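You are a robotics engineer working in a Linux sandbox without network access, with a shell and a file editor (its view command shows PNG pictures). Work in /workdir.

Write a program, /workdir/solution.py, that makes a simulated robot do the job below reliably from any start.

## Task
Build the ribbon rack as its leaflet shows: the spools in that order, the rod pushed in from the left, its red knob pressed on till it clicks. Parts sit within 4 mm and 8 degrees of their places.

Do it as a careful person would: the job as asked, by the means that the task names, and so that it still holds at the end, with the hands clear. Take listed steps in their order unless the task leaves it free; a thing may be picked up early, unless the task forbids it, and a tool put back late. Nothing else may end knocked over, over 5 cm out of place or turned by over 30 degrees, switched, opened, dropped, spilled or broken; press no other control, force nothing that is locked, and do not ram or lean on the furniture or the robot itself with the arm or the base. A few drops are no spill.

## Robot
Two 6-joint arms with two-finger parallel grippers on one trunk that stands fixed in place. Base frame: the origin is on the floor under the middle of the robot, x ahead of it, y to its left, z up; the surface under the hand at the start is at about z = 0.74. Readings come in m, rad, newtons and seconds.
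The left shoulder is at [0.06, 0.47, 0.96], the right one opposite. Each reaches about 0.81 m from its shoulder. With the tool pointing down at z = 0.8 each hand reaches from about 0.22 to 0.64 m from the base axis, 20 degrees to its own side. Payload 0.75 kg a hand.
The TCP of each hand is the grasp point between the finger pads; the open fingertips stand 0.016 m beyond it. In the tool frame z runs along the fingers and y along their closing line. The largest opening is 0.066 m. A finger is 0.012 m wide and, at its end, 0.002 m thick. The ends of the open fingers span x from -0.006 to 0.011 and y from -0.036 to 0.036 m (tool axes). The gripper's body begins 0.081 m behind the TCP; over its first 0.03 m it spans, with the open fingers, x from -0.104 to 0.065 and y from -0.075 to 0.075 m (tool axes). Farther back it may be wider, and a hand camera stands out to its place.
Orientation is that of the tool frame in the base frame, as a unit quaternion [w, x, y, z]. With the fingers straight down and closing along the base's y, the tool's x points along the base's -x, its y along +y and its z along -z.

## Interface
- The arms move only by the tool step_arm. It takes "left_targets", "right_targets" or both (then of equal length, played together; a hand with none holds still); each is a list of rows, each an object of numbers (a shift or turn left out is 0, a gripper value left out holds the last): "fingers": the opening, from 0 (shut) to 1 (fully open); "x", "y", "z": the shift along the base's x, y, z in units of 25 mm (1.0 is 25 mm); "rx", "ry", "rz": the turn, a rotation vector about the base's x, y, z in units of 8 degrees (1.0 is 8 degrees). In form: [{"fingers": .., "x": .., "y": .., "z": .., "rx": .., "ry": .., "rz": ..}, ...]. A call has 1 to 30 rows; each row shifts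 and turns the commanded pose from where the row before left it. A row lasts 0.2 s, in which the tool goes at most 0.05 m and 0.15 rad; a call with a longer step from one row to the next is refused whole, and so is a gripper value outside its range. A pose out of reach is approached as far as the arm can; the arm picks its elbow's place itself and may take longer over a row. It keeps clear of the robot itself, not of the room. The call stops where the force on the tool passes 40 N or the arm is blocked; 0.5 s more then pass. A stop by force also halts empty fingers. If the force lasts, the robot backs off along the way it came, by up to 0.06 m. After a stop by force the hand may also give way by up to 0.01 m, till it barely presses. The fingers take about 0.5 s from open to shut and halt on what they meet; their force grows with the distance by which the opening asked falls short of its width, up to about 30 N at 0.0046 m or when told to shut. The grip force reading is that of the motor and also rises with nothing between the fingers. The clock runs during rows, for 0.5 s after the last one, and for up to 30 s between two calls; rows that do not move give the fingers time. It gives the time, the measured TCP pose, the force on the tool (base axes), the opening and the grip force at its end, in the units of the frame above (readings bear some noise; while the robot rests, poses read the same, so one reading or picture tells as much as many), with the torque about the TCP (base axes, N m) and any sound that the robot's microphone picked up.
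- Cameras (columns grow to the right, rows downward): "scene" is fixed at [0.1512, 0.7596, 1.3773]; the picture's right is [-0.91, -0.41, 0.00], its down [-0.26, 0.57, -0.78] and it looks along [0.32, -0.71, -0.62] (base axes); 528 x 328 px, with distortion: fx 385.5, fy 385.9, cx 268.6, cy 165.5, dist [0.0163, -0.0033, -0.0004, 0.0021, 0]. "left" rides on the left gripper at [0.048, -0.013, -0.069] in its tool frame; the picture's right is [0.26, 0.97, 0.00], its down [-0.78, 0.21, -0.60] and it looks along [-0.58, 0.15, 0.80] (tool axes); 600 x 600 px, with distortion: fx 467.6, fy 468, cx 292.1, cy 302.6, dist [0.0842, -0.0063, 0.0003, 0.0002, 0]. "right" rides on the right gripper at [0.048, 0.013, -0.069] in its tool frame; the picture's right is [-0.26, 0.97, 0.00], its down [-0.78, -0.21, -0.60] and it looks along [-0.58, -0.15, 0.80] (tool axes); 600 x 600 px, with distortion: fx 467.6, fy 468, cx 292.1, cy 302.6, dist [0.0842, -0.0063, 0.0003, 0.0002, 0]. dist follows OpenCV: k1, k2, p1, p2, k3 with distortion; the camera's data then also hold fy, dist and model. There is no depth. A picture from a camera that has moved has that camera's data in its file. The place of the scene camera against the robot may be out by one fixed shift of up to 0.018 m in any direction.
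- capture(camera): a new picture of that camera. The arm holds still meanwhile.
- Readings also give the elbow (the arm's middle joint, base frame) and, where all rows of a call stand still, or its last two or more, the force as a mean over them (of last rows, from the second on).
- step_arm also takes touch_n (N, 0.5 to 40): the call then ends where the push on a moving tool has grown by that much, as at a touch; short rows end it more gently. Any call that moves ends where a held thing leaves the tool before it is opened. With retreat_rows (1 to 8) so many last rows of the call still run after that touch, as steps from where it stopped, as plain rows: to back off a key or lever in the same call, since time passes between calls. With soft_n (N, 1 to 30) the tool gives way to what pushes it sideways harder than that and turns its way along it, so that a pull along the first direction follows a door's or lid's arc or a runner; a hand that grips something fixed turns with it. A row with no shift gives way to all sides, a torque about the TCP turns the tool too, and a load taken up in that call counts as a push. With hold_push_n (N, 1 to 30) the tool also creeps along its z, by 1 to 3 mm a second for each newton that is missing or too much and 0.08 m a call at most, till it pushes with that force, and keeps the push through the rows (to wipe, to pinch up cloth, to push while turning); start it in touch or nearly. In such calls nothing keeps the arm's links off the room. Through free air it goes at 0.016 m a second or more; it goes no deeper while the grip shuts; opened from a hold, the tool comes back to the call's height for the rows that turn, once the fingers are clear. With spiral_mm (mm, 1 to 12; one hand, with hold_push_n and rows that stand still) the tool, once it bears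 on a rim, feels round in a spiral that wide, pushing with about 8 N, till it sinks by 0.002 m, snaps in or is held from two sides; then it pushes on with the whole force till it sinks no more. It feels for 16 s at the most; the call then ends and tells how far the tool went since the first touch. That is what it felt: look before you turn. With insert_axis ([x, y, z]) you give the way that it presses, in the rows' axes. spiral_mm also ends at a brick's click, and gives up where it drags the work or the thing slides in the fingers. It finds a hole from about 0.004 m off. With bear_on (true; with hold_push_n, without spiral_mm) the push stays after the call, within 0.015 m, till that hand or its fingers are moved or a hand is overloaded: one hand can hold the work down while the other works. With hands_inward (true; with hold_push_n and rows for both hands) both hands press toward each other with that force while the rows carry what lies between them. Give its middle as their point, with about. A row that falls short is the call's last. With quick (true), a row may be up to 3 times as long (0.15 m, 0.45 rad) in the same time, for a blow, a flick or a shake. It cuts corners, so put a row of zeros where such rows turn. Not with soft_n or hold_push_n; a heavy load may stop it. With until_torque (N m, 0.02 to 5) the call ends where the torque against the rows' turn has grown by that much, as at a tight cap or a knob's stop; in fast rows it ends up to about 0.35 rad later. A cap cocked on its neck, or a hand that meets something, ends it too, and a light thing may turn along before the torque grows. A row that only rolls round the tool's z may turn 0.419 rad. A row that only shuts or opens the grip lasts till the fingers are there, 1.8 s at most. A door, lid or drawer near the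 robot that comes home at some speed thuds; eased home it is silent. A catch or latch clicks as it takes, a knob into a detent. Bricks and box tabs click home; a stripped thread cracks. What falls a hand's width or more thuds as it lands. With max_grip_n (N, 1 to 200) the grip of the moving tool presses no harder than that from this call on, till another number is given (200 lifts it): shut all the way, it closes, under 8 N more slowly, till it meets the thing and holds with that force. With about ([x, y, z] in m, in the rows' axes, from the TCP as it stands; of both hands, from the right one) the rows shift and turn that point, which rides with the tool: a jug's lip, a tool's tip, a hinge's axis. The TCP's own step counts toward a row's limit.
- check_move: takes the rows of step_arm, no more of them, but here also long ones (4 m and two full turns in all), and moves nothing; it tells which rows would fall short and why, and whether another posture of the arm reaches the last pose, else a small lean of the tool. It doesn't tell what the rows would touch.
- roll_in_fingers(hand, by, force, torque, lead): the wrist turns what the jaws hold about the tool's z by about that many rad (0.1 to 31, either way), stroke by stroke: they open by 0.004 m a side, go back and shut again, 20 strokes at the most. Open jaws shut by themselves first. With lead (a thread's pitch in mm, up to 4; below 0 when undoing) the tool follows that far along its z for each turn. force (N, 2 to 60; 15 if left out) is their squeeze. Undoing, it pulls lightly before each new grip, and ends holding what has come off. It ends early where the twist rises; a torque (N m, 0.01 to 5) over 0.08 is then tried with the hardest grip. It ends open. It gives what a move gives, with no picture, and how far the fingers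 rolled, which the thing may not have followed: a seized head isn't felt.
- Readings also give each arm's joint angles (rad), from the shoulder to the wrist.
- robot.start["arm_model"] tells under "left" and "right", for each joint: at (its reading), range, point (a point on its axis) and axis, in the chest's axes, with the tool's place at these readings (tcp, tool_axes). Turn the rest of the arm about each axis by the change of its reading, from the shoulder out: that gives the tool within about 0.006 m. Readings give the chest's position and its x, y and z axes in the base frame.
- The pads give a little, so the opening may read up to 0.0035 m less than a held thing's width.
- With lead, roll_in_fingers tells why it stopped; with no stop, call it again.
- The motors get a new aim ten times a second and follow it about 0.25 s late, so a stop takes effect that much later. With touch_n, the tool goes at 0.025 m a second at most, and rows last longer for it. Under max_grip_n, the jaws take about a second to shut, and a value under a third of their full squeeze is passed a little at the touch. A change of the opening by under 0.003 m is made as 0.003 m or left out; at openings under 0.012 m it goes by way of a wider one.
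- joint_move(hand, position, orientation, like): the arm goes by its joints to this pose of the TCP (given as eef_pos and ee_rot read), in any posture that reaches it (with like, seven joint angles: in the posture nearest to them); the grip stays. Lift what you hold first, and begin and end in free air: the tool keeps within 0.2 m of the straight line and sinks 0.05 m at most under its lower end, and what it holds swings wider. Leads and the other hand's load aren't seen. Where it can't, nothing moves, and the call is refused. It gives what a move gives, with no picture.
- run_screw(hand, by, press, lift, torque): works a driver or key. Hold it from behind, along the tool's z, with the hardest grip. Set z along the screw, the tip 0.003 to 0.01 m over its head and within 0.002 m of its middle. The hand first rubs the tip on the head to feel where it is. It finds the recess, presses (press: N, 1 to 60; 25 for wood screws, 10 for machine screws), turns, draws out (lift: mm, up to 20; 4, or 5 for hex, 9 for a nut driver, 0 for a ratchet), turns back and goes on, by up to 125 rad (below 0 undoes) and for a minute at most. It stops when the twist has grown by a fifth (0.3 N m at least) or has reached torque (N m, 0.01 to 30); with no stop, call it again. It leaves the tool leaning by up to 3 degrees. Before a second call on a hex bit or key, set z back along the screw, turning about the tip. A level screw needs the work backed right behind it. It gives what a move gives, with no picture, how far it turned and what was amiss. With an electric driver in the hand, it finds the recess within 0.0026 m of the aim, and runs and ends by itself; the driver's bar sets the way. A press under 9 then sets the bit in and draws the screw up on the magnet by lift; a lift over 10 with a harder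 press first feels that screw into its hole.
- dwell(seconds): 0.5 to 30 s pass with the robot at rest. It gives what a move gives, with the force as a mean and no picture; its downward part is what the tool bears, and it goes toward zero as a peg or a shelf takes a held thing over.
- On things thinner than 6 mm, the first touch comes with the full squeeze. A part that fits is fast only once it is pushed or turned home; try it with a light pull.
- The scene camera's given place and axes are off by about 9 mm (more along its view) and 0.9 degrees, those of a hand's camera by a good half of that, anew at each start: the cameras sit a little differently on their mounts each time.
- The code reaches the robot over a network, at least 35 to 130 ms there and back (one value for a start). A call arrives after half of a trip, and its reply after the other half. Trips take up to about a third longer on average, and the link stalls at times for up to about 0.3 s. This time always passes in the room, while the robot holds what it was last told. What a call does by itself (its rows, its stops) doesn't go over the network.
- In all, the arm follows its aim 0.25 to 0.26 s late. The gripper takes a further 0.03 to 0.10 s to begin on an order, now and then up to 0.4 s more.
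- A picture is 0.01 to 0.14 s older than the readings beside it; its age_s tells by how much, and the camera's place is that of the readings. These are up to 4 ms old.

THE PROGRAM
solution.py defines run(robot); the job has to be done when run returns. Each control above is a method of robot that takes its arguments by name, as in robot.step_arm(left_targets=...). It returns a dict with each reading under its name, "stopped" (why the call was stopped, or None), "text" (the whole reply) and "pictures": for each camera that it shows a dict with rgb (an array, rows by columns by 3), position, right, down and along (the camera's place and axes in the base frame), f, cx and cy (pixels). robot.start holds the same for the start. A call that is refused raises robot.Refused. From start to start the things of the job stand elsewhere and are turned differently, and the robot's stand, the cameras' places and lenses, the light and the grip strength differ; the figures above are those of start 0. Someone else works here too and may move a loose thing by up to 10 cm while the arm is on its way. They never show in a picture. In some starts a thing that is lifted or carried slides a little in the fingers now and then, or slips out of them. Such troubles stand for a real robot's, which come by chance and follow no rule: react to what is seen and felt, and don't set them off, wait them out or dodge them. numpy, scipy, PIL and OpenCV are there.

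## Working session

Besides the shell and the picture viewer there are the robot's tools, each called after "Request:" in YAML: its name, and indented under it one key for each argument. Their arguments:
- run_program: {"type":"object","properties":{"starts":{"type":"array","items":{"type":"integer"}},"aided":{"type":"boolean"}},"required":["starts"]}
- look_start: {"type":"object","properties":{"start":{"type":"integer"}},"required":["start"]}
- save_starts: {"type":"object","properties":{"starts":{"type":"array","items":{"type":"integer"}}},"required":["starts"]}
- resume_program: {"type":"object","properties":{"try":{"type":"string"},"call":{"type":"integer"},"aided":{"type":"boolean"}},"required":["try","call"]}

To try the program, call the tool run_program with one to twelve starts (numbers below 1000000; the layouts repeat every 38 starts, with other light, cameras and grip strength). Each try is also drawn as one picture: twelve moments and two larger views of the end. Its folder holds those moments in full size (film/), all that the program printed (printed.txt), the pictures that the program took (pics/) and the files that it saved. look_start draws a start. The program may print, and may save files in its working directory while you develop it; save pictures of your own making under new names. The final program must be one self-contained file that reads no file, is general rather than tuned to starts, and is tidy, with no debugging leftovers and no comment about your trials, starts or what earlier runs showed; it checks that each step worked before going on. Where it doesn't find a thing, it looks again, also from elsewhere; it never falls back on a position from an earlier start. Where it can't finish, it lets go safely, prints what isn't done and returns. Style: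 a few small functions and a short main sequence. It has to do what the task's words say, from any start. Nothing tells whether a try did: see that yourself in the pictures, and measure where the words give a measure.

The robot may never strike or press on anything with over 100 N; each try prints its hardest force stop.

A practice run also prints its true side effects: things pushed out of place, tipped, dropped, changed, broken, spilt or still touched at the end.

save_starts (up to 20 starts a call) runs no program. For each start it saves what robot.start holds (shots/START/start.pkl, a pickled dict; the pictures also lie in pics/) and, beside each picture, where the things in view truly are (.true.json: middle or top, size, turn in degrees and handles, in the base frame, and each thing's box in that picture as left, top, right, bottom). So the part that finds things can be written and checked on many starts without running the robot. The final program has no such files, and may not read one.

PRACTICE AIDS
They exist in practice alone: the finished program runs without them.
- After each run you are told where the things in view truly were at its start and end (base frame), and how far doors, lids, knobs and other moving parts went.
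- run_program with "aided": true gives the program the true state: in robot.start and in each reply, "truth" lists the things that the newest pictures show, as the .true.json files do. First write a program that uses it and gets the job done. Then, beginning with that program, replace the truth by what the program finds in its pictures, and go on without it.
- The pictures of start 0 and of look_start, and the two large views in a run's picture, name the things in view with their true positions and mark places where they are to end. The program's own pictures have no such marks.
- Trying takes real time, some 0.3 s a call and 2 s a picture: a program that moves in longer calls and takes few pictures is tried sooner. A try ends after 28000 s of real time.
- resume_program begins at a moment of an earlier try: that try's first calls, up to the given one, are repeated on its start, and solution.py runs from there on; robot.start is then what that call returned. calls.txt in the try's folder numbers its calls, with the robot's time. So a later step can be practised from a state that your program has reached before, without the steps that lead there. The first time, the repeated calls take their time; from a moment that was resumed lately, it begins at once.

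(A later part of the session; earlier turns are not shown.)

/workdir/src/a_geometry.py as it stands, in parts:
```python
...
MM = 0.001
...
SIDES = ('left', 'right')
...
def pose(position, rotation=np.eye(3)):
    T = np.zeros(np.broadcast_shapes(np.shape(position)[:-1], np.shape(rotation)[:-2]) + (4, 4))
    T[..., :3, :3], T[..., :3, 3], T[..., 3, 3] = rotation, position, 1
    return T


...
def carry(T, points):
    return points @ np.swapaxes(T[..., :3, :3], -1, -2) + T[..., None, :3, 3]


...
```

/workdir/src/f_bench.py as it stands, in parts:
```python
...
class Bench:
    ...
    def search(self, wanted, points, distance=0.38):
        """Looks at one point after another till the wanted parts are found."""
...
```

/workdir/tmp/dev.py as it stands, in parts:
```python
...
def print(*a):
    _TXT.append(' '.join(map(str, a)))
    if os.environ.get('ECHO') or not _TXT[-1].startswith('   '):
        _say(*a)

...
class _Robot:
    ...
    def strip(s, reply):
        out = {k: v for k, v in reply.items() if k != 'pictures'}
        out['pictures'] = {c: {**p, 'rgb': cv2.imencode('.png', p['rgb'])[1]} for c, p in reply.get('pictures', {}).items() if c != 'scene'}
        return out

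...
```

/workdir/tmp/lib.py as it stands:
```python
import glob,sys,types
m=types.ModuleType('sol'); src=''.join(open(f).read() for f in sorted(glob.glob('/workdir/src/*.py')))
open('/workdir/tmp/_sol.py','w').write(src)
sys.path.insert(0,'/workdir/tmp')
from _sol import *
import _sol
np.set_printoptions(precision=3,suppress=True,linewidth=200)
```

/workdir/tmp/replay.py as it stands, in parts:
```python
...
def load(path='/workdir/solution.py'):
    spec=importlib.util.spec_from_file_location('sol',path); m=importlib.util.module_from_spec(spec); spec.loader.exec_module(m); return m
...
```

```bash
cd /workdir; cat > tmp/sm.py <<'EOF'
"""sm.py RUNS: condensed log of events"""
import sys,re
for run in sys.argv[1:]:
    print('#####',run); cur=''; last=''
    for l in open(run+'/log.txt'):
        l=l.rstrip()
        m=re.match(r'\s+== (\w+) #(\d+) t=\d+ ?(.*)',l)
        if m: cur=f'{m.group(1)} #{m.group(2)} {m.group(3)[:22]}'
        if re.match(r'\s+jolt',l): last=l.strip(); continue
        if last and re.match(r'\s+ov',l): print('  ',cur,'|',last,'|',l.strip()[:125]); last=''
        if re.match(r'\s+ov\d+.* NO ',l) and float(re.search(r'sh (\S+)',l).group(1))>0.25 and not cur.startswith('locate'): print('  ',cur,'|',l.strip()[:110])
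        if not l.startswith('   ') and not l.startswith('calls') and 'snap' not in l: print('  ',cur,'|',l[:100])
EOF
python3 tmp/sm.py runs/025_start{0,1,3,5,8,9,13,15,22,25,27}
```

```text
##### runs/025_start0
   locate #0 base | jolt yellow spool | ov5 #9 l yellow spool     ok m 0.82 d 0.67 sh 0.77 su 0 step [-1.1 -0.5  0.2 -0.5 -0.  -0.3] at [448.2 -93.3 771.1] yaw 87.0 
   locate #0 base | jolt purple spool | ov7 #14 r purple spool     ok m 0.94 d 0.72 sh 0.85 su 0 step [-0.1 -1.2  0.   0.1  0.   2.2] at [ 443.5 -132.   772.2] yaw 8
   put #69 left left end plate tc | jolt left end plate | ov16 #72 r left end plate   ok m 0.96 d 0.85 sh 0.88 su 5 step [ -1.6   0.4 -12.8  -0.6   8.2   0.1] at [480.2 179.  881.1] y
   put #154 left right end plate t | jolt base | ov34 #173 r base             ok m 0.83 d 0.99 sh 0.19 su 0 step [-0.9 -2.6 -0.   0.  -0.   1.9] at [488.4  92.9 762.3] yaw 91
   put #294 left pink spool tcp [4 | ov57 #298 l pink spool       NO m 0.39 d 0.49 sh 0.85 su 0 step [ 0.3 -0.  -0.1  0.  -0.  -0. ] at [494.9 146.
   put #294 left pink spool tcp [4 | ov59 #301 l pink spool       NO m 0.37 d 0.47 sh 0.85 su 0 step [ 0.3  0.  -0.1  0.1 -0.  -0. ] at [501.5 149.
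   put #294 left pink spool tcp [4 | ov61 #318 l pink spool       NO m 0.36 d 0.52 sh 0.86 su 0 step [ 0.3  0.  -0.2  0.  -0.   0. ] at [499.2 148.
   put #294 left pink spool tcp [4 | ov63 #325 l pink spool       NO m 0.31 d 0.50 sh 0.84 su 0 step [-0.3 -0.   0.4  0.1  0.   0.1] at [498.5 147.
   put #294 left pink spool tcp [4 | ov65 #332 l pink spool       NO m 0.31 d 0.47 sh 0.84 su 0 step [-0.1  0.   0.2  0.1  0.   0.1] at [498.3 147.
   locate #422 teal spool | jolt purple spool | ov81 #425 r purple spool     ok m 0.90 d 0.76 sh 0.83 su 0 step [ 0.9 -2.   0.5  0.  -0.  -1.9] at [ 446.  -133.8  773. ] yaw
   grasp #567 left rod w 0.022 tcp [ | ov108 #569 l right end plate  NO m 0.48 d 0.74 sh 0.33 su 1 step [ 0.5  0.1  0.   0.5 -0.  -0.9] at [487.5   8
   grasp #567 left rod w 0.022 tcp [ | ov108 #569 l yellow spool     NO m 0.40 d 0.60 sh 0.36 su 0 step [-0.2  0.3  0.6 -0.1 -0.1 -0.2] at [501.2 112
   grasp #567 left rod w 0.022 tcp [ | ov108 #569 l teal spool       NO m 0.47 d 0.87 sh 0.49 su 1 step [ 0.6  0.3 -0.1  0.  -0.   0. ] at [503.1  76
   thread #584 left rod tcp [499. 195 | ov111 #588 l purple spool     NO m 0.24 d 0.95 sh 0.28 su 0 step [-0.3  0.  -0.1  0.1  0.  -0. ] at [503.7  41
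   thread #584 left rod tcp [499. 195 | ov111 #588 l rod              NO m 0.44 d 0.64 sh 0.91 su 1 step [-0.1  0.2  0.8  0.1  0.   0.2] at [489.3 322
   thread #584 left rod tcp [499. 195 | ov113 #591 l pink spool       NO m 0.53 d 0.64 sh 0.40 su 0 step [-0.2 -0.   0.2  0.2 -0.   0. ] at [498.4 148
   thread #584 left rod tcp [499. 195 | ov115 #594 l pink spool       NO m 0.38 d 0.53 sh 0.39 su 0 step [-0.1 -0.1  0.5  0.   0.  -0.1] at [498.3 148
   thread #584 left rod tcp [499. 195 | ov117 #607 l pink spool       NO m 0.30 d 0.59 sh 0.39 su 0 step [-0.3 -0.1  0.5  0.1  0.  -0.1] at [498.3 148
   thread #584 left rod tcp [499. 195 | ov119 #610 l pink spool       NO m 0.35 d 0.50 sh 0.37 su 0 step [ 0.2  0.1 -0.4  0.1 -0.  -0. ] at [498.3 148
   thread #584 left rod tcp [499. 195 | ov121 #614 l pink spool       NO m 0.19 d 0.71 sh 0.39 su 0 step [-0.   0.1 -0.2  0.   0.   0. ] at [498.1 148
   thread #584 left rod tcp [499. 195 | ov123 #617 l pink spool       NO m 0.38 d 0.80 sh 0.40 su 0 step [ 0.2  0.2 -0.4  0.   0.   0. ] at [498.2 148
   thread #584 left rod tcp [499. 195 | ov125 #620 l pink spool       NO m 0.40 d 0.85 sh 0.39 su 0 step [ 0.4  0.2 -0.2  0.1  0.  -0. ] at [498.2 149
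   thread #584 left rod tcp [499. 195 | ov127 #623 l pink spool       NO m 0.31 d 0.73 sh 0.38 su 1 step [-0.3 -0.2  0.6 -0.  -0.   0. ] at [498.2 149
   thread #584 left rod tcp [499. 195 | ov129 #626 l pink spool       NO m 0.48 d 0.68 sh 0.35 su 1 step [-0.3 -0.2  0.6  0.2 -0.  -0. ] at [498.  149
   grasp #636 left knob w 0.022 tcp  | ov134 #640 l yellow spool     NO m 0.45 d 0.82 sh 0.50 su 0 step [ 0.  -0.1 -0.2  0.1  0.  -0.2] at [501.1 113
   press #686 right knob tcp [506.   | jolt knob | ov139 #689 l knob             ok m 0.92 d 0.75 sh 0.63 su 1 step [-0.1 -1.   0.6  4.9 -0.   0.1] at [507.4 -50.5 863. ] yaw 9
   verify #745  | The rack is built.
##### runs/025_start1
   locate #3 base | jolt purple spool | ov8 #16 r purple spool     ok m 1.00 d 0.70 sh 0.78 su 0 step [-0.2 -1.8  0.   0.1 -0.   3.1] at [ 480.6 -280.   770.2] yaw 9
   locate #3 base | jolt purple spool | ov9 #18 r purple spool     ok m 0.94 d 0.62 sh 0.46 su 0 step [-0.3  0.2 -0.  -0.1  0.  -0.6] at [ 483.5 -278.9  770.2] yaw 9
   locate #202 pink spool | jolt purple spool | ov44 #205 r purple spool     ok m 0.94 d 0.78 sh 0.82 su 0 step [-0.3  1.2  0.1 -0.1 -0.  -2.3] at [ 484.1 -277.7  770.4] yaw
   grasp #413 left rod w 0.022 tcp [ | jolt rod | ov87 #417 l rod              ok m 0.74 d 0.94 sh 1.00 su 0 step [-0.3  0.  -0.3 -0.1 -0.  -0.5] at [299.7 164.  747.4] yaw 10
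   thread #432 left rod tcp [504.  48 | ov89 #436 l rod              NO m 0.38 d 0.58 sh 0.91 su 1 step [-0.2 -0.1 -0.1 -0.1  0.   0.2] at [503.  172.
   grasp #486 left knob w 0.022 tcp  | ov111 #488 l yellow spool     NO m 0.35 d 0.80 sh 0.52 su 0 step [ 0.1  0.   0.  -0.3  0.   0.2] at [503.5 -33
   grasp #486 left knob w 0.022 tcp  | ov111 #488 l teal spool       NO m 0.38 d 0.87 sh 0.55 su 0 step [ 0.2 -0.1 -0.2 -0.2  0.   0.2] at [503.4 -69
   press #534 right knob tcp [ 503.  | ov117 #537 l yellow spool     NO m 0.45 d 0.63 sh 0.84 su 0 step [-0.  -0.6 -0.1  0.1 -0.   0.1] at [502.7 -32
   press #534 right knob tcp [ 503.  | ov118 #538 r pink spool       NO m 0.44 d 0.65 sh 0.37 su 0 step [ 0.   0.  -0.1  0.1  0.   0.1] at [503.    1
   grasp #539 left rod w 0.022 tcp [ | ov119 #541 l measuring bar    NO m 0.12 d 0.97 sh 0.88 su 0 step [-0.1 -0.1  0.1 -0.1  0.4 -0. ] at [452.1 -53
   verify #591  | The rack is built.
##### runs/025_start3
   locate #155 measuring bar | jolt yellow spool | ov34 #160 r yellow spool     ok m 0.94 d 0.80 sh 0.48 su 0 step [ 0.5 -1.   0.  -0.  -0.   1.5] at [ 548.5 -178.1  771.1] yaw
   put #192 left measuring bar tcp | on rim measuring bar [-0.1 -0.5 14.6]
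   grasp #502 left rod w 0.022 tcp [ | ov103 #504 l yellow spool     NO m 0.54 d 0.80 sh 0.54 su 0 step [ 0.1  0.   0.1 -0.4  0.  -0.2] at [504.5  12
   thread #521 left rod tcp [505.  91 | ov106 #525 l rod              NO m 0.30 d 0.50 sh 0.91 su 2 step [-0.1 -0.9  1.   0.  -0.   0.4] at [502.3 217
   verify #688  | jolt purple spool | ov139 #689 l purple spool     ok m 0.83 d 0.90 sh 0.60 su 0 step [ 0.1  1.2  0.5 -1.5 -0.  -0.5] at [506.3 -60.1 792.1] yaw 9
   verify #688  | The rack is built.
##### runs/025_start5
   verify #222  | jolt measuring bar | ov47 #223 l measuring bar    ok m 0.86 d 0.92 sh 0.72 su 0 step [ 0.9 -0.7 -2.6 -0.9 -0.4  0.1] at [397.6  43.6 774.3] yaw 89
   put #275 left pink spool tcp [4 | ov58 #282 l measuring bar    NO m 0.26 d 0.94 sh 0.28 su 1 step [ 0.1 -0.  -0.  -0.  -0.5  0. ] at [398.6  43.
   set_down #522 left rod tcp [417. 217 | jolt rod | ov99 #525 l rod              ok m 0.85 d 0.74 sh 0.44 su 1 step [ 0.8 -3.4 -7.6 -3.8 -0.  -0.4] at [411.9 212.1 777.8] yaw -1
   thread #551 left rod tcp [450. 144 | ov104 #556 l rod              NO m 0.36 d 0.56 sh 0.91 su 1 step [-0.   1.  -0.3 -0.   0.   0.3] at [450.9 270
   thread #551 left rod tcp [450. 144 | ov106 #559 l yellow spool     NO m 0.03 d 0.73 sh 0.32 su 0 step [-0.2  0.   0.5 -0.1  0.   0. ] at [448.7  61
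   thread #551 left rod tcp [450. 144 | ov106 #559 l purple spool     NO m 0.00 d 0.84 sh 0.45 su 1 step [-0.1  0.3  0.7  0.7  0.   0.3] at [448.5 -10
   thread #551 left rod tcp [450. 144 | ov110 #575 l purple spool     NO m 0.00 d 0.80 sh 0.36 su 0 step [-0.   0.2  0.5  0.5  0.   0.2] at [448.3  -9
   thread #551 left rod tcp [450. 144 | ov112 #578 l purple spool     NO m 0.00 d 0.78 sh 0.40 su 0 step [0.2 0.1 0.4 0.4 0.  0.3] at [448.2  -9.7 791
   verify #598  | ov123 #599 l teal spool       NO m 0.38 d 0.74 sh 0.64 su 0 step [-0.1 -0.2  0.7 -0.5 -0.   0.4] at [448.5  25
   verify #598  | jolt purple spool | ov123 #599 l purple spool     ok m 0.68 d 0.93 sh 0.64 su 0 step [-0.1  1.3  1.1 -1.3 -0.   0.2] at [448.2  -8.3 792.3] yaw 8
   grasp #632 left rod w 0.022 tcp [ | ov131 #634 l teal spool       NO m 0.51 d 0.74 sh 0.65 su 0 step [-0.2  0.   0.3 -0.1 -0.  -0. ] at [448.9  25
   grasp #632 left rod w 0.022 tcp [ | ov132 #636 l teal spool       NO m 0.48 d 0.85 sh 0.56 su 0 step [ 0.1  0.   0.2  0.2 -0.   0.1] at [448.8  25
   verify #681  | The rack is built.
##### runs/025_start8
   locate #3 base | jolt pink spool | ov5 #10 r pink spool       ok m 0.94 d 0.69 sh 0.81 su 0 step [ 0.7  1.6  0.3  0.4 -0.   2.5] at [ 460.5 -270.2  771. ] yaw -
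   locate #3 base | jolt yellow spool | ov5 #10 r yellow spool     ok m 0.79 d 0.84 sh 0.97 su 0 step [-1.9 -0.1  0.  -0.   0.   0.3] at [ 448.  -198.5  771.2] yaw 9
   locate #3 base | jolt purple spool | ov5 #10 r purple spool     ok m 0.79 d 0.55 sh 0.81 su 0 step [-1.2 -1.4  0.2 -0.2 -0.   1. ] at [ 454.6 -234.9  771.1] yaw 9
   put #310 right teal spool tcp [ | jolt teal spool | ov64 #313 l teal spool       ok m 0.98 d 0.97 sh 0.86 su 4 step [  0.1   1.2 -12.   -0.1   0.1  -0.3] at [411.2 -66.9 864.4] 
   verify #392  | jolt pink spool | ov80 #393 l pink spool       ok m 0.96 d 0.72 sh 0.79 su 0 step [-0.9 -0.5  0.7 -1.5 -0.   1. ] at [406.6   3.8 792.6] yaw 91
   thread #447 left rod tcp [407.  49 | ov91 #455 l pink spool       NO m 0.33 d 0.58 sh 0.28 su 0 step [ 0.1  0.  -0.1  0.   0.  -0. ] at [405.5   4.
   thread #447 left rod tcp [407.  49 | ov93 #458 l pink spool       NO m 0.50 d 0.86 sh 0.32 su 0 step [ 0.2  0.  -0.2 -0.2  0.  -0. ] at [405.7   4.
   thread #447 left rod tcp [407.  49 | ov95 #471 l pink spool       NO m 0.40 d 0.69 sh 0.31 su 0 step [-0.2 -0.1  0.4 -0.2  0.  -0. ] at [406.1   4.
   thread #447 left rod tcp [407.  49 | ov97 #474 l pink spool       NO m 0.47 d 0.75 sh 0.31 su 0 step [-0.3 -0.1  0.5 -0.1  0.   0. ] at [406.2   4.
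   thread #447 left rod tcp [407.  49 | ov99 #478 l pink spool       NO m 0.43 d 0.83 sh 0.31 su 0 step [-0.  -0.1  0.3  0.   0.   0. ] at [406.    3.
   thread #447 left rod tcp [407.  49 | ov101 #481 l pink spool       NO m 0.36 d 0.68 sh 0.32 su 0 step [-0.  -0.1  0.1  0.2 -0.  -0.1] at [406.3   3
   thread #447 left rod tcp [407.  49 | ov103 #484 l pink spool       NO m 0.46 d 0.82 sh 0.32 su 0 step [-0.3 -0.2  0.3  0.  -0.   0. ] at [406.9   3
   thread #447 left rod tcp [407.  49 | ov107 #490 l teal spool       NO m 0.50 d 0.80 sh 0.34 su 0 step [ 0.2  0.   0.3  0.1 -0.   0.1] at [409.  -69
   verify #494  | ov108 #495 l rod              NO m 0.53 d 0.49 sh 0.29 su 0 step [-0.9  0.3 -0.3 -0.1 -0.  -0.4] at [408.5 -47
   grasp #501 left knob w 0.022 tcp  | ov112 #503 l yellow spool     NO m 0.33 d 0.76 sh 0.57 su 0 step [ 0.2 -0.2 -0.1 -0.3  0.  -0.1] at [408.5 -33
   grasp #501 left knob w 0.022 tcp  | ov112 #503 l teal spool       NO m 0.27 d 0.71 sh 0.60 su 1 step [ 0.3 -0.3 -0.3 -0.2  0.   0.1] at [408.6 -69
   grasp #501 left knob w 0.022 tcp  | ov112 #503 l purple spool     NO m 0.54 d 0.85 sh 0.52 su 0 step [ 0.2 -0.2 -0.2 -0.1  0.  -0. ] at [ 408.7 -1
   grasp #552 left rod w 0.022 tcp [ | ov120 #554 l rod              NO m 0.36 d 0.39 sh 0.29 su 0 step [-0.4  0.1 -0.1 -0.1 -0.  -0. ] at [407.9 -48
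   grasp #552 left rod w 0.022 tcp [ | ov121 #556 l rod              NO m 0.41 d 0.52 sh 0.31 su 0 step [-0.1 -0.2 -0.2  0.2 -0.  -0. ] at [402.5 -47
   grasp #552 left rod w 0.022 tcp [ | jolt base | ov122 #579 r base             ok m 0.92 d 0.89 sh 0.14 su 0 step [-1.4 -0.2 -0.   0.  -0.   1. ] at [396.  -51.8 762.1] yaw 9
   verify #608  | The rack is built.
##### runs/025_start9
   locate #0 base | jolt pink spool | ov7 #14 r pink spool       ok m 0.93 d 0.75 sh 0.75 su 0 step [-0.3 -0.6  0.4 -0.1 -0.   2.2] at [ 535.4 -121.1  771.2] yaw 7
   locate #16 left end plate | jolt pink spool | ov9 #18 r pink spool       ok m 1.00 d 0.76 sh 0.74 su 0 step [-0.3  1.2  0.2  0.2 -0.  -2.5] at [ 536.9 -119.   771.3] yaw 7
   locate #175 pink spool | jolt teal spool | ov40 #178 r teal spool       ok m 0.86 d 0.61 sh 0.73 su 0 step [ 0.9  0.4 -0.2 -0.1 -0.   1.2] at [ 528.5 -153.5  770.6] yaw
   grasp #488 left rod w 0.022 tcp [ | ov93 #490 l yellow spool     NO m 0.54 d 0.81 sh 0.52 su 0 step [ 0.1  0.   0.1 -0.2 -0.  -0.2] at [497.8 163.
   grasp #488 left rod w 0.022 tcp [ | ov93 #490 l teal spool       NO m 0.50 d 0.84 sh 0.51 su 0 step [ 0.2  0.1 -0.2  0.1 -0.   0. ] at [497.6 127.
   grasp #488 left rod w 0.022 tcp [ | ov93 #490 l purple spool     NO m 0.43 d 0.81 sh 0.53 su 0 step [-0.1  0.   0.4  0.1 -0.   0. ] at [498.   91.
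   grasp #488 left rod w 0.022 tcp [ | ov94 #492 l yellow spool     NO m 0.50 d 0.80 sh 0.29 su 0 step [-0.1  0.   0.3 -0.1 -0.  -0.2] at [497.8 162.
   grasp #488 left rod w 0.022 tcp [ | ov94 #492 l teal spool       NO m 0.50 d 0.80 sh 0.46 su 0 step [ 0.1  0.1  0.1 -0.2  0.  -0.2] at [497.6 127.
   grasp #488 left rod w 0.022 tcp [ | ov94 #492 l purple spool     NO m 0.52 d 0.80 sh 0.47 su 0 step [-0.2  0.1  0.7 -0.1 -0.  -0. ] at [498.   91.
   thread #508 left rod tcp [499. 245 | ov96 #512 l rod              NO m 0.40 d 0.60 sh 0.91 su 2 step [-0.1  0.6 -1.1 -0.1  0.  -0.1] at [499.6 370.
   verify #634  | The rack is built.
##### runs/025_start13
   set_down #39 right left end plate t | jolt base | ov12 #41 r base             ok m 0.90 d 0.58 sh 0.15 su 2 step [ 8.4  1.1 -0.9  0.1  0.   0. ] at [448.7 -47.7 762. ] yaw 90.
   set_down #39 right left end plate t | jolt base | ov13 #48 r base             ok m 0.96 d 0.93 sh 0.59 su 3 step [-9.4 -0.1 -0.5 -0.1  0.  -0. ] at [439.6 -47.4 762. ] yaw 90.
   put #391 right purple spool tcp | ov77 #395 r yellow spool     NO m 0.33 d 0.53 sh 0.39 su 1 step [-0.6 -0.2 -0.9  0.1  0.1  0.2] at [451.8 -28.
   put #391 right purple spool tcp | ov77 #395 r teal spool       NO m 0.42 d 0.62 sh 0.50 su 1 step [-0.7  0.1 -0.6  0.   0.1  0.1] at [453.1 -64.
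   grasp #454 left rod w 0.022 tcp [ | ov88 #456 l measuring bar    NO m 0.41 d 0.61 sh 0.62 su 21 step [-2.6 -0.3 -0.3 -0.1 -0.1 -0.9] at [403.5 -48
   thread #471 left rod tcp [453.  51 | ov93 #478 l teal spool       NO m 0.04 d 0.76 sh 0.32 su 0 step [-0.3  0.   0.2 -0.1 -0.  -0.1] at [453.8 -66.
   thread #471 left rod tcp [453.  51 | ov93 #478 l purple spool     NO m 0.07 d 0.97 sh 0.30 su 0 step [ 0.2 -0.  -0.  -0.2  0.   0.1] at [ 454.7 -10
   thread #471 left rod tcp [453.  51 | ov99 #496 l yellow spool     NO m 0.35 d 0.77 sh 0.28 su 0 step [ 0.4  0.  -0.2  0.1  0.   0.1] at [451.9 -30.
   thread #471 left rod tcp [453.  51 | ov99 #496 l purple spool     NO m 0.20 d 0.63 sh 0.36 su 0 step [0.4 0.  0.1 0.5 0.  0.1] at [ 454.8 -102.   7
   thread #471 left rod tcp [453.  51 | ov101 #500 l yellow spool     NO m 0.46 d 0.79 sh 0.33 su 0 step [-0.  -0.   0.2  0.1 -0.   0. ] at [452.  -30
   thread #471 left rod tcp [453.  51 | ov101 #500 l teal spool       NO m 0.36 d 0.81 sh 0.32 su 0 step [-0.2 -0.   0.2  0.  -0.  -0.1] at [453.1 -66
   thread #471 left rod tcp [453.  51 | ov103 #503 l teal spool       NO m 0.38 d 0.83 sh 0.31 su 0 step [-0.1 -0.1  0.3  0.1 -0.  -0. ] at [452.8 -66
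< truncated lines 109-119 >
...p [ | ov100 #528 l yellow spool     NO m 0.50 d 0.71 sh 0.53 su 0 step [ 0.2  0.  -0.3 -0.2  0.  -0.2] at [451.2 159
   grasp #526 left rod w 0.022 tcp [ | ov100 #528 l teal spool       NO m 0.46 d 0.81 sh 0.51 su 0 step [ 0.1  0.1  0.2 -0.1 -0.  -0.2] at [451.3 123
   grasp #526 left rod w 0.022 tcp [ | ov100 #528 l purple spool     NO m 0.38 d 0.84 sh 0.51 su 0 step [ 0.4  0.3  0.  -0.  -0.   0. ] at [451.9  88
   thread #546 left rod tcp [452. 242 | ov103 #550 l teal spool       NO m 0.07 d 0.83 sh 0.31 su 0 step [-0.1 -0.5  0.6  0.  -0.  -0. ] at [450.8 124
   thread #546 left rod tcp [452. 242 | ov103 #550 l purple spool     NO m 0.21 d 0.91 sh 0.33 su 1 step [-0.6 -0.7  1.   0.1 -0.   0.1] at [451.5  88
   thread #546 left rod tcp [452. 242 | ov103 #550 l rod              NO m 0.45 d 0.65 sh 0.91 su 2 step [0.1 0.4 0.  0.1 0.  0.5] at [452.1 367.1 897
   thread #546 left rod tcp [452. 242 | ov105 #553 l yellow spool     NO m 0.00 d 0.72 sh 0.38 su 0 step [ 0.3  0.  -0.1 -0.2  0.   0. ] at [451.1 159
   thread #546 left rod tcp [452. 242 | ov109 #568 l yellow spool     NO m 0.01 d 0.72 sh 0.28 su 0 step [-0.2 -0.   0.2  0.  -0.  -0. ] at [450.8 159
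   thread #546 left rod tcp [452. 242 | ov115 #578 l yellow spool     NO m 0.44 d 0.78 sh 0.39 su 0 step [ 0.3  0.1 -0.   0.1 -0.  -0. ] at [450.9 159
   thread #546 left rod tcp [452. 242 | ov117 #581 l pink spool       NO m 0.38 d 0.78 sh 0.42 su 1 step [-0.1 -0.1  0.3  0.1 -0.  -0.1] at [450.9 196
   thread #546 left rod tcp [452. 242 | ov117 #581 l yellow spool     NO m 0.39 d 0.80 sh 0.43 su 0 step [ 0.1  0.   0.3  0.1 -0.  -0. ] at [450.9 159
   thread #546 left rod tcp [452. 242 | ov119 #584 l yellow spool     NO m 0.47 d 0.64 sh 0.39 su 0 step [-0.1  0.  -0.1 -0.2  0.   0.1] at [451.  159
   thread #546 left rod tcp [452. 242 | ov119 #584 l purple spool     NO m 0.38 d 0.86 sh 0.31 su 0 step [-0.  -0.   0.4 -0.2 -0.   0. ] at [452.   88
   thread #546 left rod tcp [452. 242 | ov121 #587 l yellow spool     NO m 0.33 d 0.47 sh 0.39 su 0 step [ 0.2  0.1 -0.2 -0.   0.   0.1] at [450.9 159
   verify #591  | jolt purple spool | ov122 #592 l purple spool     ok m 0.81 d 0.88 sh 0.61 su 0 step [ 0.1  0.3  0.8 -2.8 -0.   0.2] at [452.   89.3 792.1] yaw 8
   grasp #597 left knob w 0.022 tcp  | ov125 #599 l teal spool       NO m 0.52 d 0.97 sh 0.50 su 0 step [ 0.  -0.1 -0.1 -0.4  0.  -0.3] at [452.2 124
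   grasp #597 left knob w 0.022 tcp  | ov125 #599 l purple spool     NO m 0.50 d 0.88 sh 0.43 su 0 step [ 0.  -1.3 -0.7  0.  -0.  -0.3] at [452.3  89
   grasp #628 right knob w 0.022 tcp | ov129 #630 r pink spool       NO m 0.53 d 0.74 sh 0.44 su 0 step [-0.  -0.   0.5  0.  -0.   0.1] at [452.1 196
   verify #705  | The rack is built.
##### runs/025_start22
   grasp #243 right yellow spool w 0 | Trouble: the yellow spool was not gripped
   verify #425  | jolt pink spool | ov92 #426 l pink spool       ok m 0.79 d 0.76 sh 0.78 su 0 step [-0.1 -1.6  0.1 -1.7  0.   0.5] at [458.1  -6.3 791.6] yaw 89
   grasp #429 left rod w 0.022 tcp [ | ov94 #431 l yellow spool     NO m 0.45 d 0.65 sh 0.42 su 0 step [ 0.4 -0.  -0.5 -0.   0.  -0.1] at [458.  -40.
   grasp #429 left rod w 0.022 tcp [ | ov94 #431 l teal spool       NO m 0.33 d 0.78 sh 0.55 su 0 step [ 0.5  0.  -0.3 -0.1  0.  -0.1] at [458.2 -76.
   thread #449 left rod tcp [459.  38 | ov99 #456 l pink spool       NO m 0.29 d 0.65 sh 0.36 su 0 step [ 0.2  0.  -0.4  0.  -0.  -0.1] at [455.8  -5.
   thread #449 left rod tcp [459.  38 | ov99 #456 l teal spool       NO m 0.22 d 0.81 sh 0.43 su 0 step [0.  0.  0.1 0.1 0.  0.1] at [457.9 -76.9 791.
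   thread #449 left rod tcp [459.  38 | ov99 #456 l purple spool     NO m 0.33 d 0.82 sh 0.45 su 0 step [-0.1  0.1  0.3 -0.1  0.   0. ] at [ 457.9 -11
   thread #449 left rod tcp [459.  38 | ov101 #459 l pink spool       NO m 0.20 d 0.71 sh 0.37 su 0 step [-0.2 -0.   0.1  0.  -0.  -0. ] at [455.7  -5
   thread #449 left rod tcp [459.  38 | ov101 #459 l teal spool       NO m 0.00 d 0.78 sh 0.30 su 0 step [-0.3  0.   0.2  0.  -0.  -0. ] at [458.  -77
   thread #449 left rod tcp [459.  38 | ov103 #473 l pink spool       NO m 0.20 d 0.61 sh 0.40 su 0 step [ 0.2  0.  -0.2  0.  -0.  -0. ] at [455.7  -5
   thread #449 left rod tcp [459.  38 | ov103 #473 l teal spool       NO m 0.25 d 0.85 sh 0.42 su 0 step [-0.3  0.   0.2  0.1 -0.   0. ] at [457.9 -77
   thread #449 left rod tcp [459.  38 | ov103 #473 l purple spool     NO m 0.14 d 0.95 sh 0.31 su 0 step [-0.1  0.   0.4 -0.1  0.   0.1] at [ 457.8 -1
   thread #449 left rod tcp [459.  38 | ov105 #476 l pink spool       NO m 0.33 d 0.71 sh 0.40 su 0 step [ 0.3  0.1 -0.2  0.1  0.  -0. ] at [455.6  -4
   thread #449 left rod tcp [459.  38 | ov105 #476 l teal spool       NO m 0.17 d 0.78 sh 0.42 su 0 step [-0.3  0.   0.2  0.1 -0.   0.1] at [457.9 -76
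   thread #449 left rod tcp [459.  38 | ov105 #476 l purple spool     NO m 0.33 d 0.84 sh 0.46 su 1 step [ 0.   0.   0.9 -0.2  0.   0. ] at [ 457.7 -1
   thread #449 left rod tcp [459.  38 | ov107 #480 l pink spool       NO m 0.47 d 0.74 sh 0.38 su 1 step [ 0.1 -0.2  0.5  0.2 -0.  -0. ] at [456.5  -4
   thread #449 left rod tcp [459.  38 | ov107 #480 l teal spool       NO m 0.28 d 0.85 sh 0.44 su 0 step [ 0.4  0.1 -0.3 -0.2  0.  -0. ] at [457.8 -76
   thread #449 left rod tcp [459.  38 | ov107 #480 l purple spool     NO m 0.33 d 0.83 sh 0.48 su 1 step [ 0.  -0.   0.8  0.3 -0.   0.1] at [ 458.1 -1
   thread #449 left rod tcp [459.  38 | ov109 #483 l pink spool       NO m 0.38 d 0.67 sh 0.38 su 2 step [-0.  -0.4  1.   0.4 -0.  -0.1] at [456.3  -5
   thread #449 left rod tcp [459.  38 | ov109 #483 l teal spool       NO m 0.23 d 0.71 sh 0.41 su 0 step [ 0.1  0.1 -0.3  0.2  0.   0.2] at [457.5 -76
   thread #449 left rod tcp [459.  38 | ov109 #483 l purple spool     NO m 0.47 d 0.91 sh 0.45 su 1 step [-0.1 -0.1  0.9 -0.2 -0.   0. ] at [ 457.8 -1
   thread #449 left rod tcp [459.  38 | ov111 #486 l yellow spool     NO m 0.47 d 0.90 sh 0.39 su 1 step [ 0.1 -0.1  0.5 -0.2 -0.   0. ] at [457.8 -40
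   thread #449 left rod tcp [459.  38 | ov111 #486 l teal spool       NO m 0.31 d 0.60 sh 0.38 su 0 step [ 0.   0.1 -0.2  0.3  0.   0.1] at [457.6 -76
   thread #449 left rod tcp [459.  38 | ov111 #486 l purple spool     NO m 0.50 d 0.87 sh 0.42 su 2 step [-0.1 -0.1  1.  -0.1 -0.   0.1] at [ 457.9 -1
   thread #449 left rod tcp [459.  38 | ov113 #489 l teal spool       NO m 0.53 d 0.92 sh 0.39 su 1 step [ 0.2 -0.   0.5  0.2 -0.  -0. ] at [457.4 -76
   verify #496  | jolt teal spool | ov116 #497 l teal spool       ok m 0.84 d 0.97 sh 0.70 su 1 step [ 0.1 -0.8  1.4 -5.  -0.   0.3] at [457.7 -75.5 793.2] yaw 8
   grasp #502 left knob w 0.022 tcp  | ov119 #504 l yellow spool     NO m 0.17 d 0.89 sh 0.50 su 1 step [-0.  -0.2 -0.5  0.4  0.  -0.1] at [458.1 -38
   grasp #502 left knob w 0.022 tcp  | ov119 #504 l teal spool       NO m 0.32 d 0.62 sh 0.58 su 0 step [ 0.1 -1.  -0.7 -0.2  0.  -0.2] at [457.9 -75
   grasp #502 left knob w 0.022 tcp  | ov120 #506 l teal spool       NO m 0.23 d 0.74 sh 0.31 su 0 step [ 0.  -1.4 -1.1 -0.1  0.  -0.1] at [457.8 -76
   set_down #521 left knob tcp [370.  8 | ov122 #530 l right end plate  NO m 0.34 d 0.60 sh 0.29 su 1 step [0.3 0.1 0.2 0.5 0.3 0.1] at [ 439.8 -144.8  
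   press #550 right knob tcp [ 457.  | ov125 #553 l teal spool       NO m 0.53 d 0.55 sh 0.78 su 1 step [-0.1  0.3 -0.   0.9 -0.  -0.2] at [456.9 -76
   verify #604  | The rack is built.
##### runs/025_start25
   locate #0 base | jolt purple spool | ov7 #14 r purple spool     ok m 0.93 d 0.69 sh 0.85 su 0 step [ 0.5  1.6  0.1  0.1 -0.   1.3] at [428.  -67.4 769.9] yaw -77.
   grasp #511 left rod w 0.022 tcp [ | ov97 #513 l right end plate  NO m 0.53 d 0.82 sh 0.33 su 0 step [ 0.3 -0.1 -0.6  0.  -0.1 -0.1] at [440.7  57.
   grasp #511 left rod w 0.022 tcp [ | ov97 #513 l teal spool       NO m 0.50 d 0.68 sh 0.54 su 0 step [ 0.  -0.   0.1 -0.2  0.  -0.1] at [459.1 123.
   thread #529 left rod tcp [461. 240 | ov102 #536 l pink spool       NO m 0.43 d 0.67 sh 0.35 su 1 step [ 0.4  0.  -0.4 -0.3  0.  -0.1] at [458.7 195
   thread #529 left rod tcp [461. 240 | ov102 #536 l yellow spool     NO m 0.01 d 0.75 sh 0.33 su 0 step [ 0.2  0.   0.1 -0.1  0.   0.1] at [459.  159
   thread #529 left rod tcp [461. 240 | ov104 #539 l pink spool       NO m 0.47 d 0.56 sh 0.34 su 0 step [ 0.   0.1 -0.   0.4 -0.   0.1] at [458.7 195
   thread #529 left rod tcp [461. 240 | ov106 #552 l pink spool       NO m 0.44 d 0.56 sh 0.37 su 0 step [-0.2 -0.   0.1  0.2 -0.   0. ] at [458.4 195
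   thread #529 left rod tcp [461. 240 | ov110 #559 l pink spool       NO m 0.47 d 0.78 sh 0.38 su 0 step [ 0.1 -0.1  0.1  0.1 -0.  -0.1] at [457.6 195
   thread #529 left rod tcp [461. 240 | ov112 #562 l pink spool       NO m 0.29 d 0.76 sh 0.38 su 0 step [ 0.3 -0.1  0.2  0.2 -0.  -0.1] at [457.2 195
   thread #529 left rod tcp [461. 240 | ov112 #562 l yellow spool     NO m 0.38 d 0.86 sh 0.35 su 0 step [ 0.1 -0.1  0.3  0.  -0.  -0. ] at [457.5 159
   thread #529 left rod tcp [461. 240 | ov112 #562 l teal spool       NO m 0.36 d 0.94 sh 0.27 su 0 step [-0.2 -0.1  0.3  0.1 -0.  -0. ] at [457.6 123
   thread #529 left rod tcp [461. 240 | ov114 #565 l pink spool       NO m 0.40 d 0.64 sh 0.37 su 2 step [ 0.1 -0.2  0.7  0.3 -0.   0. ] at [457.4 195
   thread #529 left rod tcp [461. 240 | ov114 #565 l yellow spool     NO m 0.38 d 0.73 sh 0.28 su 0 step [ 0.4  0.3 -0.3 -0.2  0.   0.1] at [457.8 159
   thread #529 left rod tcp [461. 240 | ov116 #568 l yellow spool     NO m 0.43 d 0.79 sh 0.35 su 1 step [ 0.4  0.2 -0.4 -0.2  0.  -0.1] at [457.7 159
   thread #529 left rod tcp [461. 240 | ov118 #571 l yellow spool     NO m 0.50 d 0.79 sh 0.35 su 1 step [ 0.6  0.2 -0.5 -0.3  0.  -0.2] at [457.4 159
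   verify #575  | jolt yellow spool | ov119 #576 l yellow spool     ok m 0.76 d 0.94 sh 0.68 su 0 step [ 0.8 -0.9  0.6 -4.   0.   0.3] at [458.5 158.3 792.7] yaw 8
   verify #658  | ov130 #660 r knob             NO m 0.53 d 0.48 sh 1.00 su 1 step [-0.2 -0.1  0.3  2.   0.   1.2] at [461.3  39
   verify #658  | The rack is built.
##### runs/025_start27
   locate #0 base | jolt yellow spool | ov5 #9 l yellow spool     ok m 0.93 d 0.73 sh 0.72 su 0 step [1.5 0.6 0.1 0.1 0.  0.9] at [462.3 -30.7 770.5] yaw -106.1 ERR 
   locate #0 base | jolt purple spool | ov5 #9 l purple spool     ok m 0.67 d 0.75 sh 0.51 su 0 step [-1.8  0.4  0.1 -0.2 -0.  -2.3] at [450.7 -63.8 770.9] yaw 69.8 
   locate #0 base | jolt pink spool | ov7 #14 r pink spool       ok m 0.80 d 0.76 sh 0.75 su 0 step [ 0.5 -0.2  0.2  0.1 -0.   2.4] at [ 441.5 -100.4  770.8] yaw 7
   set_down #333 right teal spool tcp [ | jolt teal spool | ov69 #336 r teal spool       ok m 0.81 d 0.95 sh 0.81 su 1 step [ 0.3  0.3 -3.6  0.1 -0.  -0.3] at [252.6  -9.9 797.2] yaw -0
   put #362 left teal spool tcp [4 | ov74 #366 l yellow spool     NO m 0.41 d 0.55 sh 0.35 su 0 step [-0.4 -0.3  0.1  0.2  0.   0.1] at [457.  159.
   put #417 left purple spool tcp  | jolt base | ov85 #421 l right end plate  ok m 0.98 d 0.80 sh 0.24 su 1 step [-5.3 -3.4 -0.1  0.2 -0.1 -0. ] at [434.3  54.4 779.4] yaw 89
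   put #417 left purple spool tcp  | ov85 #421 l purple spool     NO m 0.39 d 0.57 sh 0.78 su 1 step [ 0.2 -0.1 -0.7 -0.2 -0.  -0.1] at [456.7  84.
   thread #500 left rod tcp [457. 241 | ov99 #504 l yellow spool     NO m 0.01 d 0.82 sh 0.33 su 0 step [ 0.3  0.3 -0.2 -0.2 -0.  -0.2] at [454.8 159.
   thread #500 left rod tcp [457. 241 | ov99 #504 l teal spool       NO m 0.00 d 0.85 sh 0.29 su 1 step [ 0.7  0.8 -0.8 -0.  -0.  -0. ] at [454.9 124.
   thread #500 left rod tcp [457. 241 | ov99 #504 l purple spool     NO m 0.33 d 0.87 sh 0.29 su 0 step [-0.2  0.  -0.1  0.   0.   0. ] at [455.6  88.
   thread #500 left rod tcp [457. 241 | ov99 #504 l rod              NO m 0.41 d 0.61 sh 0.91 su 2 step [-0.1 -1.4  0.7  0.  -0.  -0.1] at [456.4 368.
   thread #500 left rod tcp [457. 241 | ov101 #507 l pink spool       NO m 0.36 d 0.47 sh 0.39 su 0 step [-0.2 -0.1  0.2  0.1 -0.  -0.1] at [454.  195
   thread #500 left rod tcp [457. 241 | ov101 #507 l teal spool       NO m 0.00 d 0.43 sh 0.26 su 0 step [-0.2  0.1  0.4 -0.1  0.  -0. ] at [454.2 124
   thread #500 left rod tcp [457. 241 | ov101 #507 l rod              NO m 0.45 d 0.65 sh 0.90 su 2 step [-0.  -1.3  0.8  0.  -0.   0.1] at [456.3 372
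   thread #500 left rod tcp [457. 241 | ov102 #509 r purple spool     NO m 0.46 d 0.66 sh 0.31 su 0 step [-0.   0.2  0.1 -0.1 -0.  -0.1] at [455.   88
   thread #500 left rod tcp [457. 241 | ov103 #510 l rod              NO m 0.44 d 0.64 sh 0.91 su 1 step [-0.  -1.2  0.7  0.2 -0.   0.1] at [458.3 356
   thread #500 left rod tcp [457. 241 | ov105 #523 l pink spool       NO m 0.46 d 0.65 sh 0.40 su 0 step [-0.  -0.   0.1  0.1 -0.  -0. ] at [453.7 195
   thread #500 left rod tcp [457. 241 | ov105 #523 l rod              NO m 0.45 d 0.65 sh 0.85 su 2 step [ 0.  -1.2  0.7  0.3 -0.   0.2] at [456.9 328
   thread #500 left rod tcp [457. 241 | ov106 #525 r purple spool     NO m 0.54 d 0.72 sh 0.28 su 0 step [ 0.   0.2 -0.   0.   0.  -0.2] at [454.9  89
   thread #500 left rod tcp [457. 241 | ov107 #526 l pink spool       NO m 0.22 d 0.60 sh 0.39 su 1 step [-0.2 -0.1  0.4  0.1 -0.  -0. ] at [453.8 195
   thread #500 left rod tcp [457. 241 | ov109 #530 l pink spool       NO m 0.31 d 0.66 sh 0.39 su 1 step [ 0.4  0.3 -0.6  0.   0.  -0. ] at [453.8 194
   thread #500 left rod tcp [457. 241 | ov111 #533 l pink spool       NO m 0.31 d 0.74 sh 0.40 su 1 step [ 0.3  0.3 -0.4  0.1  0.  -0. ] at [453.8 195
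   thread #500 left rod tcp [457. 241 | ov113 #536 l pink spool       NO m 0.38 d 0.87 sh 0.40 su 0 step [ 0.1  0.1  0.   0.  -0.  -0. ] at [453.9 195
   thread #500 left rod tcp [457. 241 | ov114 #538 r right end plate  NO m 0.51 d 0.39 sh 0.53 su 4 step [ 0.2 -0.9 -0.  -0.1  0.   0.4] at [437.7  58
   thread #500 left rod tcp [457. 241 | ov115 #539 l pink spool       NO m 0.27 d 0.70 sh 0.38 su 0 step [ 0.1 -0.   0.1  0.1 -0.   0. ] at [454.1 195
   thread #500 left rod tcp [457. 241 | ov115 #539 l yellow spool     NO m 0.42 d 0.87 sh 0.26 su 0 step [ 0.1  0.1 -0.1  0.2  0.   0. ] at [454.2 159
   thread #500 left rod tcp [457. 241 | ov117 #542 l pink spool       NO m 0.52 d 0.72 sh 0.37 su 1 step [-0.  -0.2  0.5  0.1 -0.   0.1] at [453.9 195
   thread #500 left rod tcp [457. 241 | ov117 #542 l yellow spool     NO m 0.38 d 0.83 sh 0.36 su 0 step [ 0.2  0.   0.1  0.2 -0.   0. ] at [454.  159
   verify #546  | jolt right end plate | ov118 #547 l right end plate  ok m 0.77 d 0.84 sh 0.41 su 1 step [-0.8 -5.5 -0.7 -1.9  0.  -1.9] at [437.6  53.1 777.7] yaw 8
   verify #546  | jolt purple spool | ov118 #547 l purple spool     ok m 0.78 d 0.88 sh 0.62 su 0 step [ 0.1 -0.4  0.6 -3.8 -0.  -0.7] at [456.1  88.7 792.8] yaw 8
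   grasp #582 right knob w 0.022 tcp | ov127 #586 r measuring bar    NO m 0.00 d 0.67 sh 0.50 su 2 step [-0.7  0.1 -0.3 -0.  -0.1  0.1] at [405.  142
   verify #656  | The rack is built.
```

```bash
cd /workdir; cat > tmp/fd.py <<'EOF'
"""fd.py RUNS: feeds within put, one line each"""
import sys,re
for run in sys.argv[2:]:
    on=False; row=[]
    for l in open(run+'/log.txt'):
        m=re.match(r'\s+== (\w+) #(\d+) t=\d+ (\w+ \w+)?',l)
        if m:
            if row: print('  ',' '.join(row)); row=[]
            on=re.search(sys.argv[1],l)
            if on: print(run[5:],l.strip()[3:90])
        if not on: continue
        m=re.match(r'\s+feed \[(.*)\]',l)
        if m:
            v=[float(x) for x in m.group(1).split()]
            if v[2]<24: row.append('%.0f(%.1f,%.1f)'%(v[2],v[0],v[1]))
        elif row: print('  ',' '.join(row)); row=[]
        if re.match(r'\s*(down|on rim|on |squeeze|entry|out)',l): print('      ',l.strip()[:130])
EOF
python3 tmp/fd.py "put #(154|294) " runs/025_start0; python3 tmp/fd.py "put #192 " runs/025_start3;  python3 tmp/fd.py "put .* left end" runs/025_start15; for s in 0 8 9; do grep -E "^   (on|squeeze|entry) " runs/025_start$s/log.txt | cut -c1-120; done
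cat > tmp/cc.py <<'EOF'
from lib import *
import pickle,sys
P=np.array([(0,0,0),(-104,0,-95),(65,0,-70),(0,75,-90),(0,-75,-90),(0,0,-200)])*MM
for run in sys.argv[1:]:
    L=pickle.load(open(run+'/log.pkl','rb')); out=[]
    for i,(n,kw,r) in enumerate(L):
        if 'left_eef_pos' not in r: continue
        T=[pose(np.array(r[s+'_eef_pos']),Rotation.from_quat(np.roll(r[s+'_ee_rot'],-1)).as_matrix()) for s in SIDES]
        a,b=[carry(t,P) for t in T]
        out.append((norm(a[:,None]-b[None],axis=-1).min(),i))
    out.sort(); sel=[]
    for d,i in out:
        if all(abs(i-j)>35 for _,j in sel): sel.append((round(d*1e3),i))
    print(run[5:],sel[:4])
EOF
cd tmp; python3 cc.py ../runs/025_start*
```

```text
025_start0 put #154 t=261 left right end plate tcp [483.  11. 802.] yaw -0 tilt 25 lean -0
   22(-1.5,0.8) 21(0.2,0.8) 17(0.3,0.7) 14(0.7,0.5) 14(1.4,-0.4) 14(2.1,-1.5) 14(2.1,-1.6)
       down [ 0.1 -1.4 11.1] 11.1
   13(0.1,-1.4) 8(-1.0,-0.0) 3(-1.0,0.2) 2(-0.4,-0.2) 2(-0.4,-0.2) 1(-0.3,-0.2) 1(-0.2,-0.2)
       down [ 0.4 -0.4 -1.2] -1.1
025_start0 put #294 t=435 left pink spool tcp [496. 148. 819.] yaw -178 tilt 10 lean 0
   22(-0.4,0.1) 20(-0.7,-0.6) 17(0.5,-1.3) 13(0.9,-1.2) 10(1.0,-1.2) 6(0.4,-1.1) 6(0.4,-1.1) 6(0.5,-1.2) 6(0.5,-1.2)
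       down [-0.2 -0.   5.2] 5.3
   7(-0.2,-0.0) 7(0.4,-2.2) 7(0.5,-2.5) 7(0.3,-2.5) 7(0.3,-2.6)
       down [-1.  -0.9  5.4] 5.5
   7(-1.0,-0.9) 7(-0.4,-3.0) 7(-0.4,-3.0) 7(-0.3,-2.9) 7(-0.2,-3.0)
       down [-1.3 -1.   5.7] 5.8
025_start3 put #192 t=346 left measuring bar tcp [452.  -9. 789.] yaw -90 tilt 21 lean 0
   22(1.5,-0.7) 21(2.6,-1.5) 17(0.9,-0.2) 16(0.3,0.7) 16(0.4,0.3) 16(0.6,-0.8)
       down [-0.1 -0.5 14.6] 15.2
       on rim measuring bar [-0.1 -0.5 14.6]
   23(-0.6,1.4) 18(-2.3,1.8) 15(-1.2,0.5) 13(0.2,0.3) 10(0.5,-0.4) 9(1.3,-0.7) 8(1.3,-1.2) 8(1.4,-1.3) 5(2.4,-1.5) 5(2.5,-1.6) 5(2.5,-1.7) 5(2.5,-1.8)
       down [ 1.2 -0.9  2.9] 3.0
   5(1.2,-0.9) 5(2.3,-1.8) 5(2.3,-1.9) 5(2.4,-2.0) 5(2.4,-2.0)
       down [ 1.3 -1.   2.8] 3.0
   5(1.3,-1.0) 5(2.4,-1.8) 5(2.4,-1.7) 5(2.4,-1.7) 5(2.5,-1.8)
       down [ 1.3 -1.   2.6] 2.7
025_start15 put #70 t=161 left left end plate tcp [439. 229. 804.] yaw -0 tilt 10 lean 0
   24(-1.3,-0.3) 22(-0.9,-0.5) 20(-0.4,-0.8) 17(0.1,-1.3) 17(1.2,-0.4) 18(1.4,-0.6) 17(0.3,0.2)
       down [ 0.9 -1.  15. ] 15.0
       on rim left end plate [ 0.9 -1.  15. ]
   23(-0.3,-1.0) 21(-0.2,-1.0) 18(-0.6,-1.0) 18(-0.7,-0.8) 16(-0.0,0.0) 15(0.4,0.0) 14(0.2,-0.4) 8(-0.1,-0.4) 3(-0.0,-0.4) 2(0.7,-0.4) 2(0.7,-0.3) 2(0.8,-0.3) 2(0.8,-0.3)
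       down [ 0.1 -0.1 -0.5] -0.5
   entry [  0.9 -12.2   1.3  -0.    0.3  -0.1]
   on [ 3.4 -4.3  1. ]
   squeeze 2 [array([ 1.7,  0.5, -0.2]), array([-1.6,  2. , -0.4])] 1.6 None
   squeeze 4 [array([ 2.2,  0.3, -0. ]), array([-1.3,  2. , -0.6])] 1.9 None
   squeeze 6 [array([2.6, 0.1, 0.7]), array([-0.7,  1.8,  0.4])] 1.8 None
   squeeze 8 [array([ 2.7, -0. ,  0.9]), array([-0. ,  1.9,  1. ])] 2.0 None
   squeeze 10 [array([ 2.8, -0.1,  1. ]), array([0.4, 2.1, 1.2])] 2.3 None
   squeeze 12 [array([ 2.8, -0.1,  1.1]), array([0.5, 2.2, 1.4])] 2.4 None
   squeeze 14 [array([ 2.5, -0.2,  1.2]), array([0.1, 3. , 1.6])] 3.3 snap
   squeeze 0 [array([2.8, 0.8, 0.4]), array([-0.8,  3.5,  2. ])] 2.9 None
   squeeze -3 [array([ 2. ,  0.6, -0.5]), array([-1.4,  3.2,  0.7])] 2.8 None
   squeeze 0 [array([ 1.5, -0. , -1. ]), array([-1.4,  3. , -0.4])] 3.1 None
   entry [  0.2 -12.7   0.7  -0.1   0.2   0.1]
   on [ 0.8 -7.1 -0.1]
   squeeze 2 [array([ 2. , -0.1, -0.1]), array([ 0. , -0.2, -0.4])] 0.0 None
   squeeze 4 [array([ 3.7, -0.7,  0.1]), array([-0.1, -0.2, -0.6])] 0.6 None
   squeeze 6 [array([ 3.3, -2.1,  0.4]), array([-3.7,  5.4,  0.6])] 7.7 None
   squeeze 8 [array([ 5.3, -3.5,  2.6]), array([-2.4,  4.6,  0.6])] 8.3 None
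   squeeze 10 [array([ 6.3, -3.5,  3.2]), array([-2. ,  4.6,  0.8])] 8.3 None
   squeeze 12 [array([ 7.4, -3.7,  3.9]), array([-1.9,  5.1,  1.1])] 9.0 snap
   squeeze 0 [array([ 5.3, -3.7,  1.5]), array([-2.5,  5.7,  0.8])] 9.5 None
   squeeze -3 [array([ 4.7, -3.9,  0.6]), array([-2.5,  5.7,  0.3])] 9.8 None
   squeeze 0 [array([ 4.7, -4. ,  0.4]), array([-2.4,  5.5,  0.3])] 9.7 None
   entry [  0.6 -12.8  -0.1  -0.1   0.4   0.1]
   on [ 1.  -3.8  0.6]
   squeeze 2 [array([ 0.2, -0.3, -0.4]), array([0.6, 0.2, 0.8])] 0.5 None
   squeeze 4 [array([ 0.1, -0.2, -0.3]), array([1.1, 0.4, 1.2])] 0.5 None
   squeeze 6 [array([ 0.3, -0.4, -0.2]), array([1. , 0.5, 1.3])] 0.8 None
   squeeze 8 [array([-0.4, -0.5, -0.1]), array([1.1, 0.5, 1.5])] 1.0 None
   squeeze 10 [array([-0.3, -0.8, -0.1]), array([1.3, 0.5, 1.8])] 1.3 None
   squeeze 12 [array([-0.3, -0.9, -0.1]), array([0.9, 0.6, 2.4])] 1.6 None
   squeeze 14 [array([-1.2, -1. ,  0. ]), array([1.4, 1.8, 2.9])] 2.8 snap
   squeeze 0 [array([-0.6, -0.7,  0. ]), array([1. , 1.2, 2.5])] 1.9 None
   squeeze -3 [array([-0.4, -0.6, -0.1]), array([1.2, 1.2, 1.1])] 1.8 None
   squeeze 0 [array([-0.3, -0.5, -0.5]), array([ 0.3,  1.3, -0.8])] 1.8 None
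ns/025_start0 [(51, 156), (62, 504), (75, 560), (76, 421)]
ns/025_start1 [(66, 278), (66, 72), (71, 227), (78, 356)]
ns/025_start13 [(59, 99), (62, 231), (66, 315), (76, 366)]
ns/025_start15 [(82, 173), (85, 522), (110, 383), (114, 440)]
ns/025_start22 [(59, 319), (61, 212), (62, 46), (66, 373)]
ns/025_start25 [(68, 122), (73, 507), (96, 393), (98, 338)]
ns/025_start27 [(62, 129), (75, 446), (95, 364), (99, 308)]
ns/025_start3 [(38, 469), (46, 154), (49, 387), (49, 333)]
ns/025_start31 [(42, 126), (74, 73), (150, 0), (305, 214)]
ns/025_start5 [(52, 72), (54, 471), (56, 416), (72, 167)]
ns/025_start8 [(60, 69), (69, 259), (79, 339), (82, 205)]
ns/025_start9 [(71, 99), (88, 484), (94, 374), (111, 317)]
```

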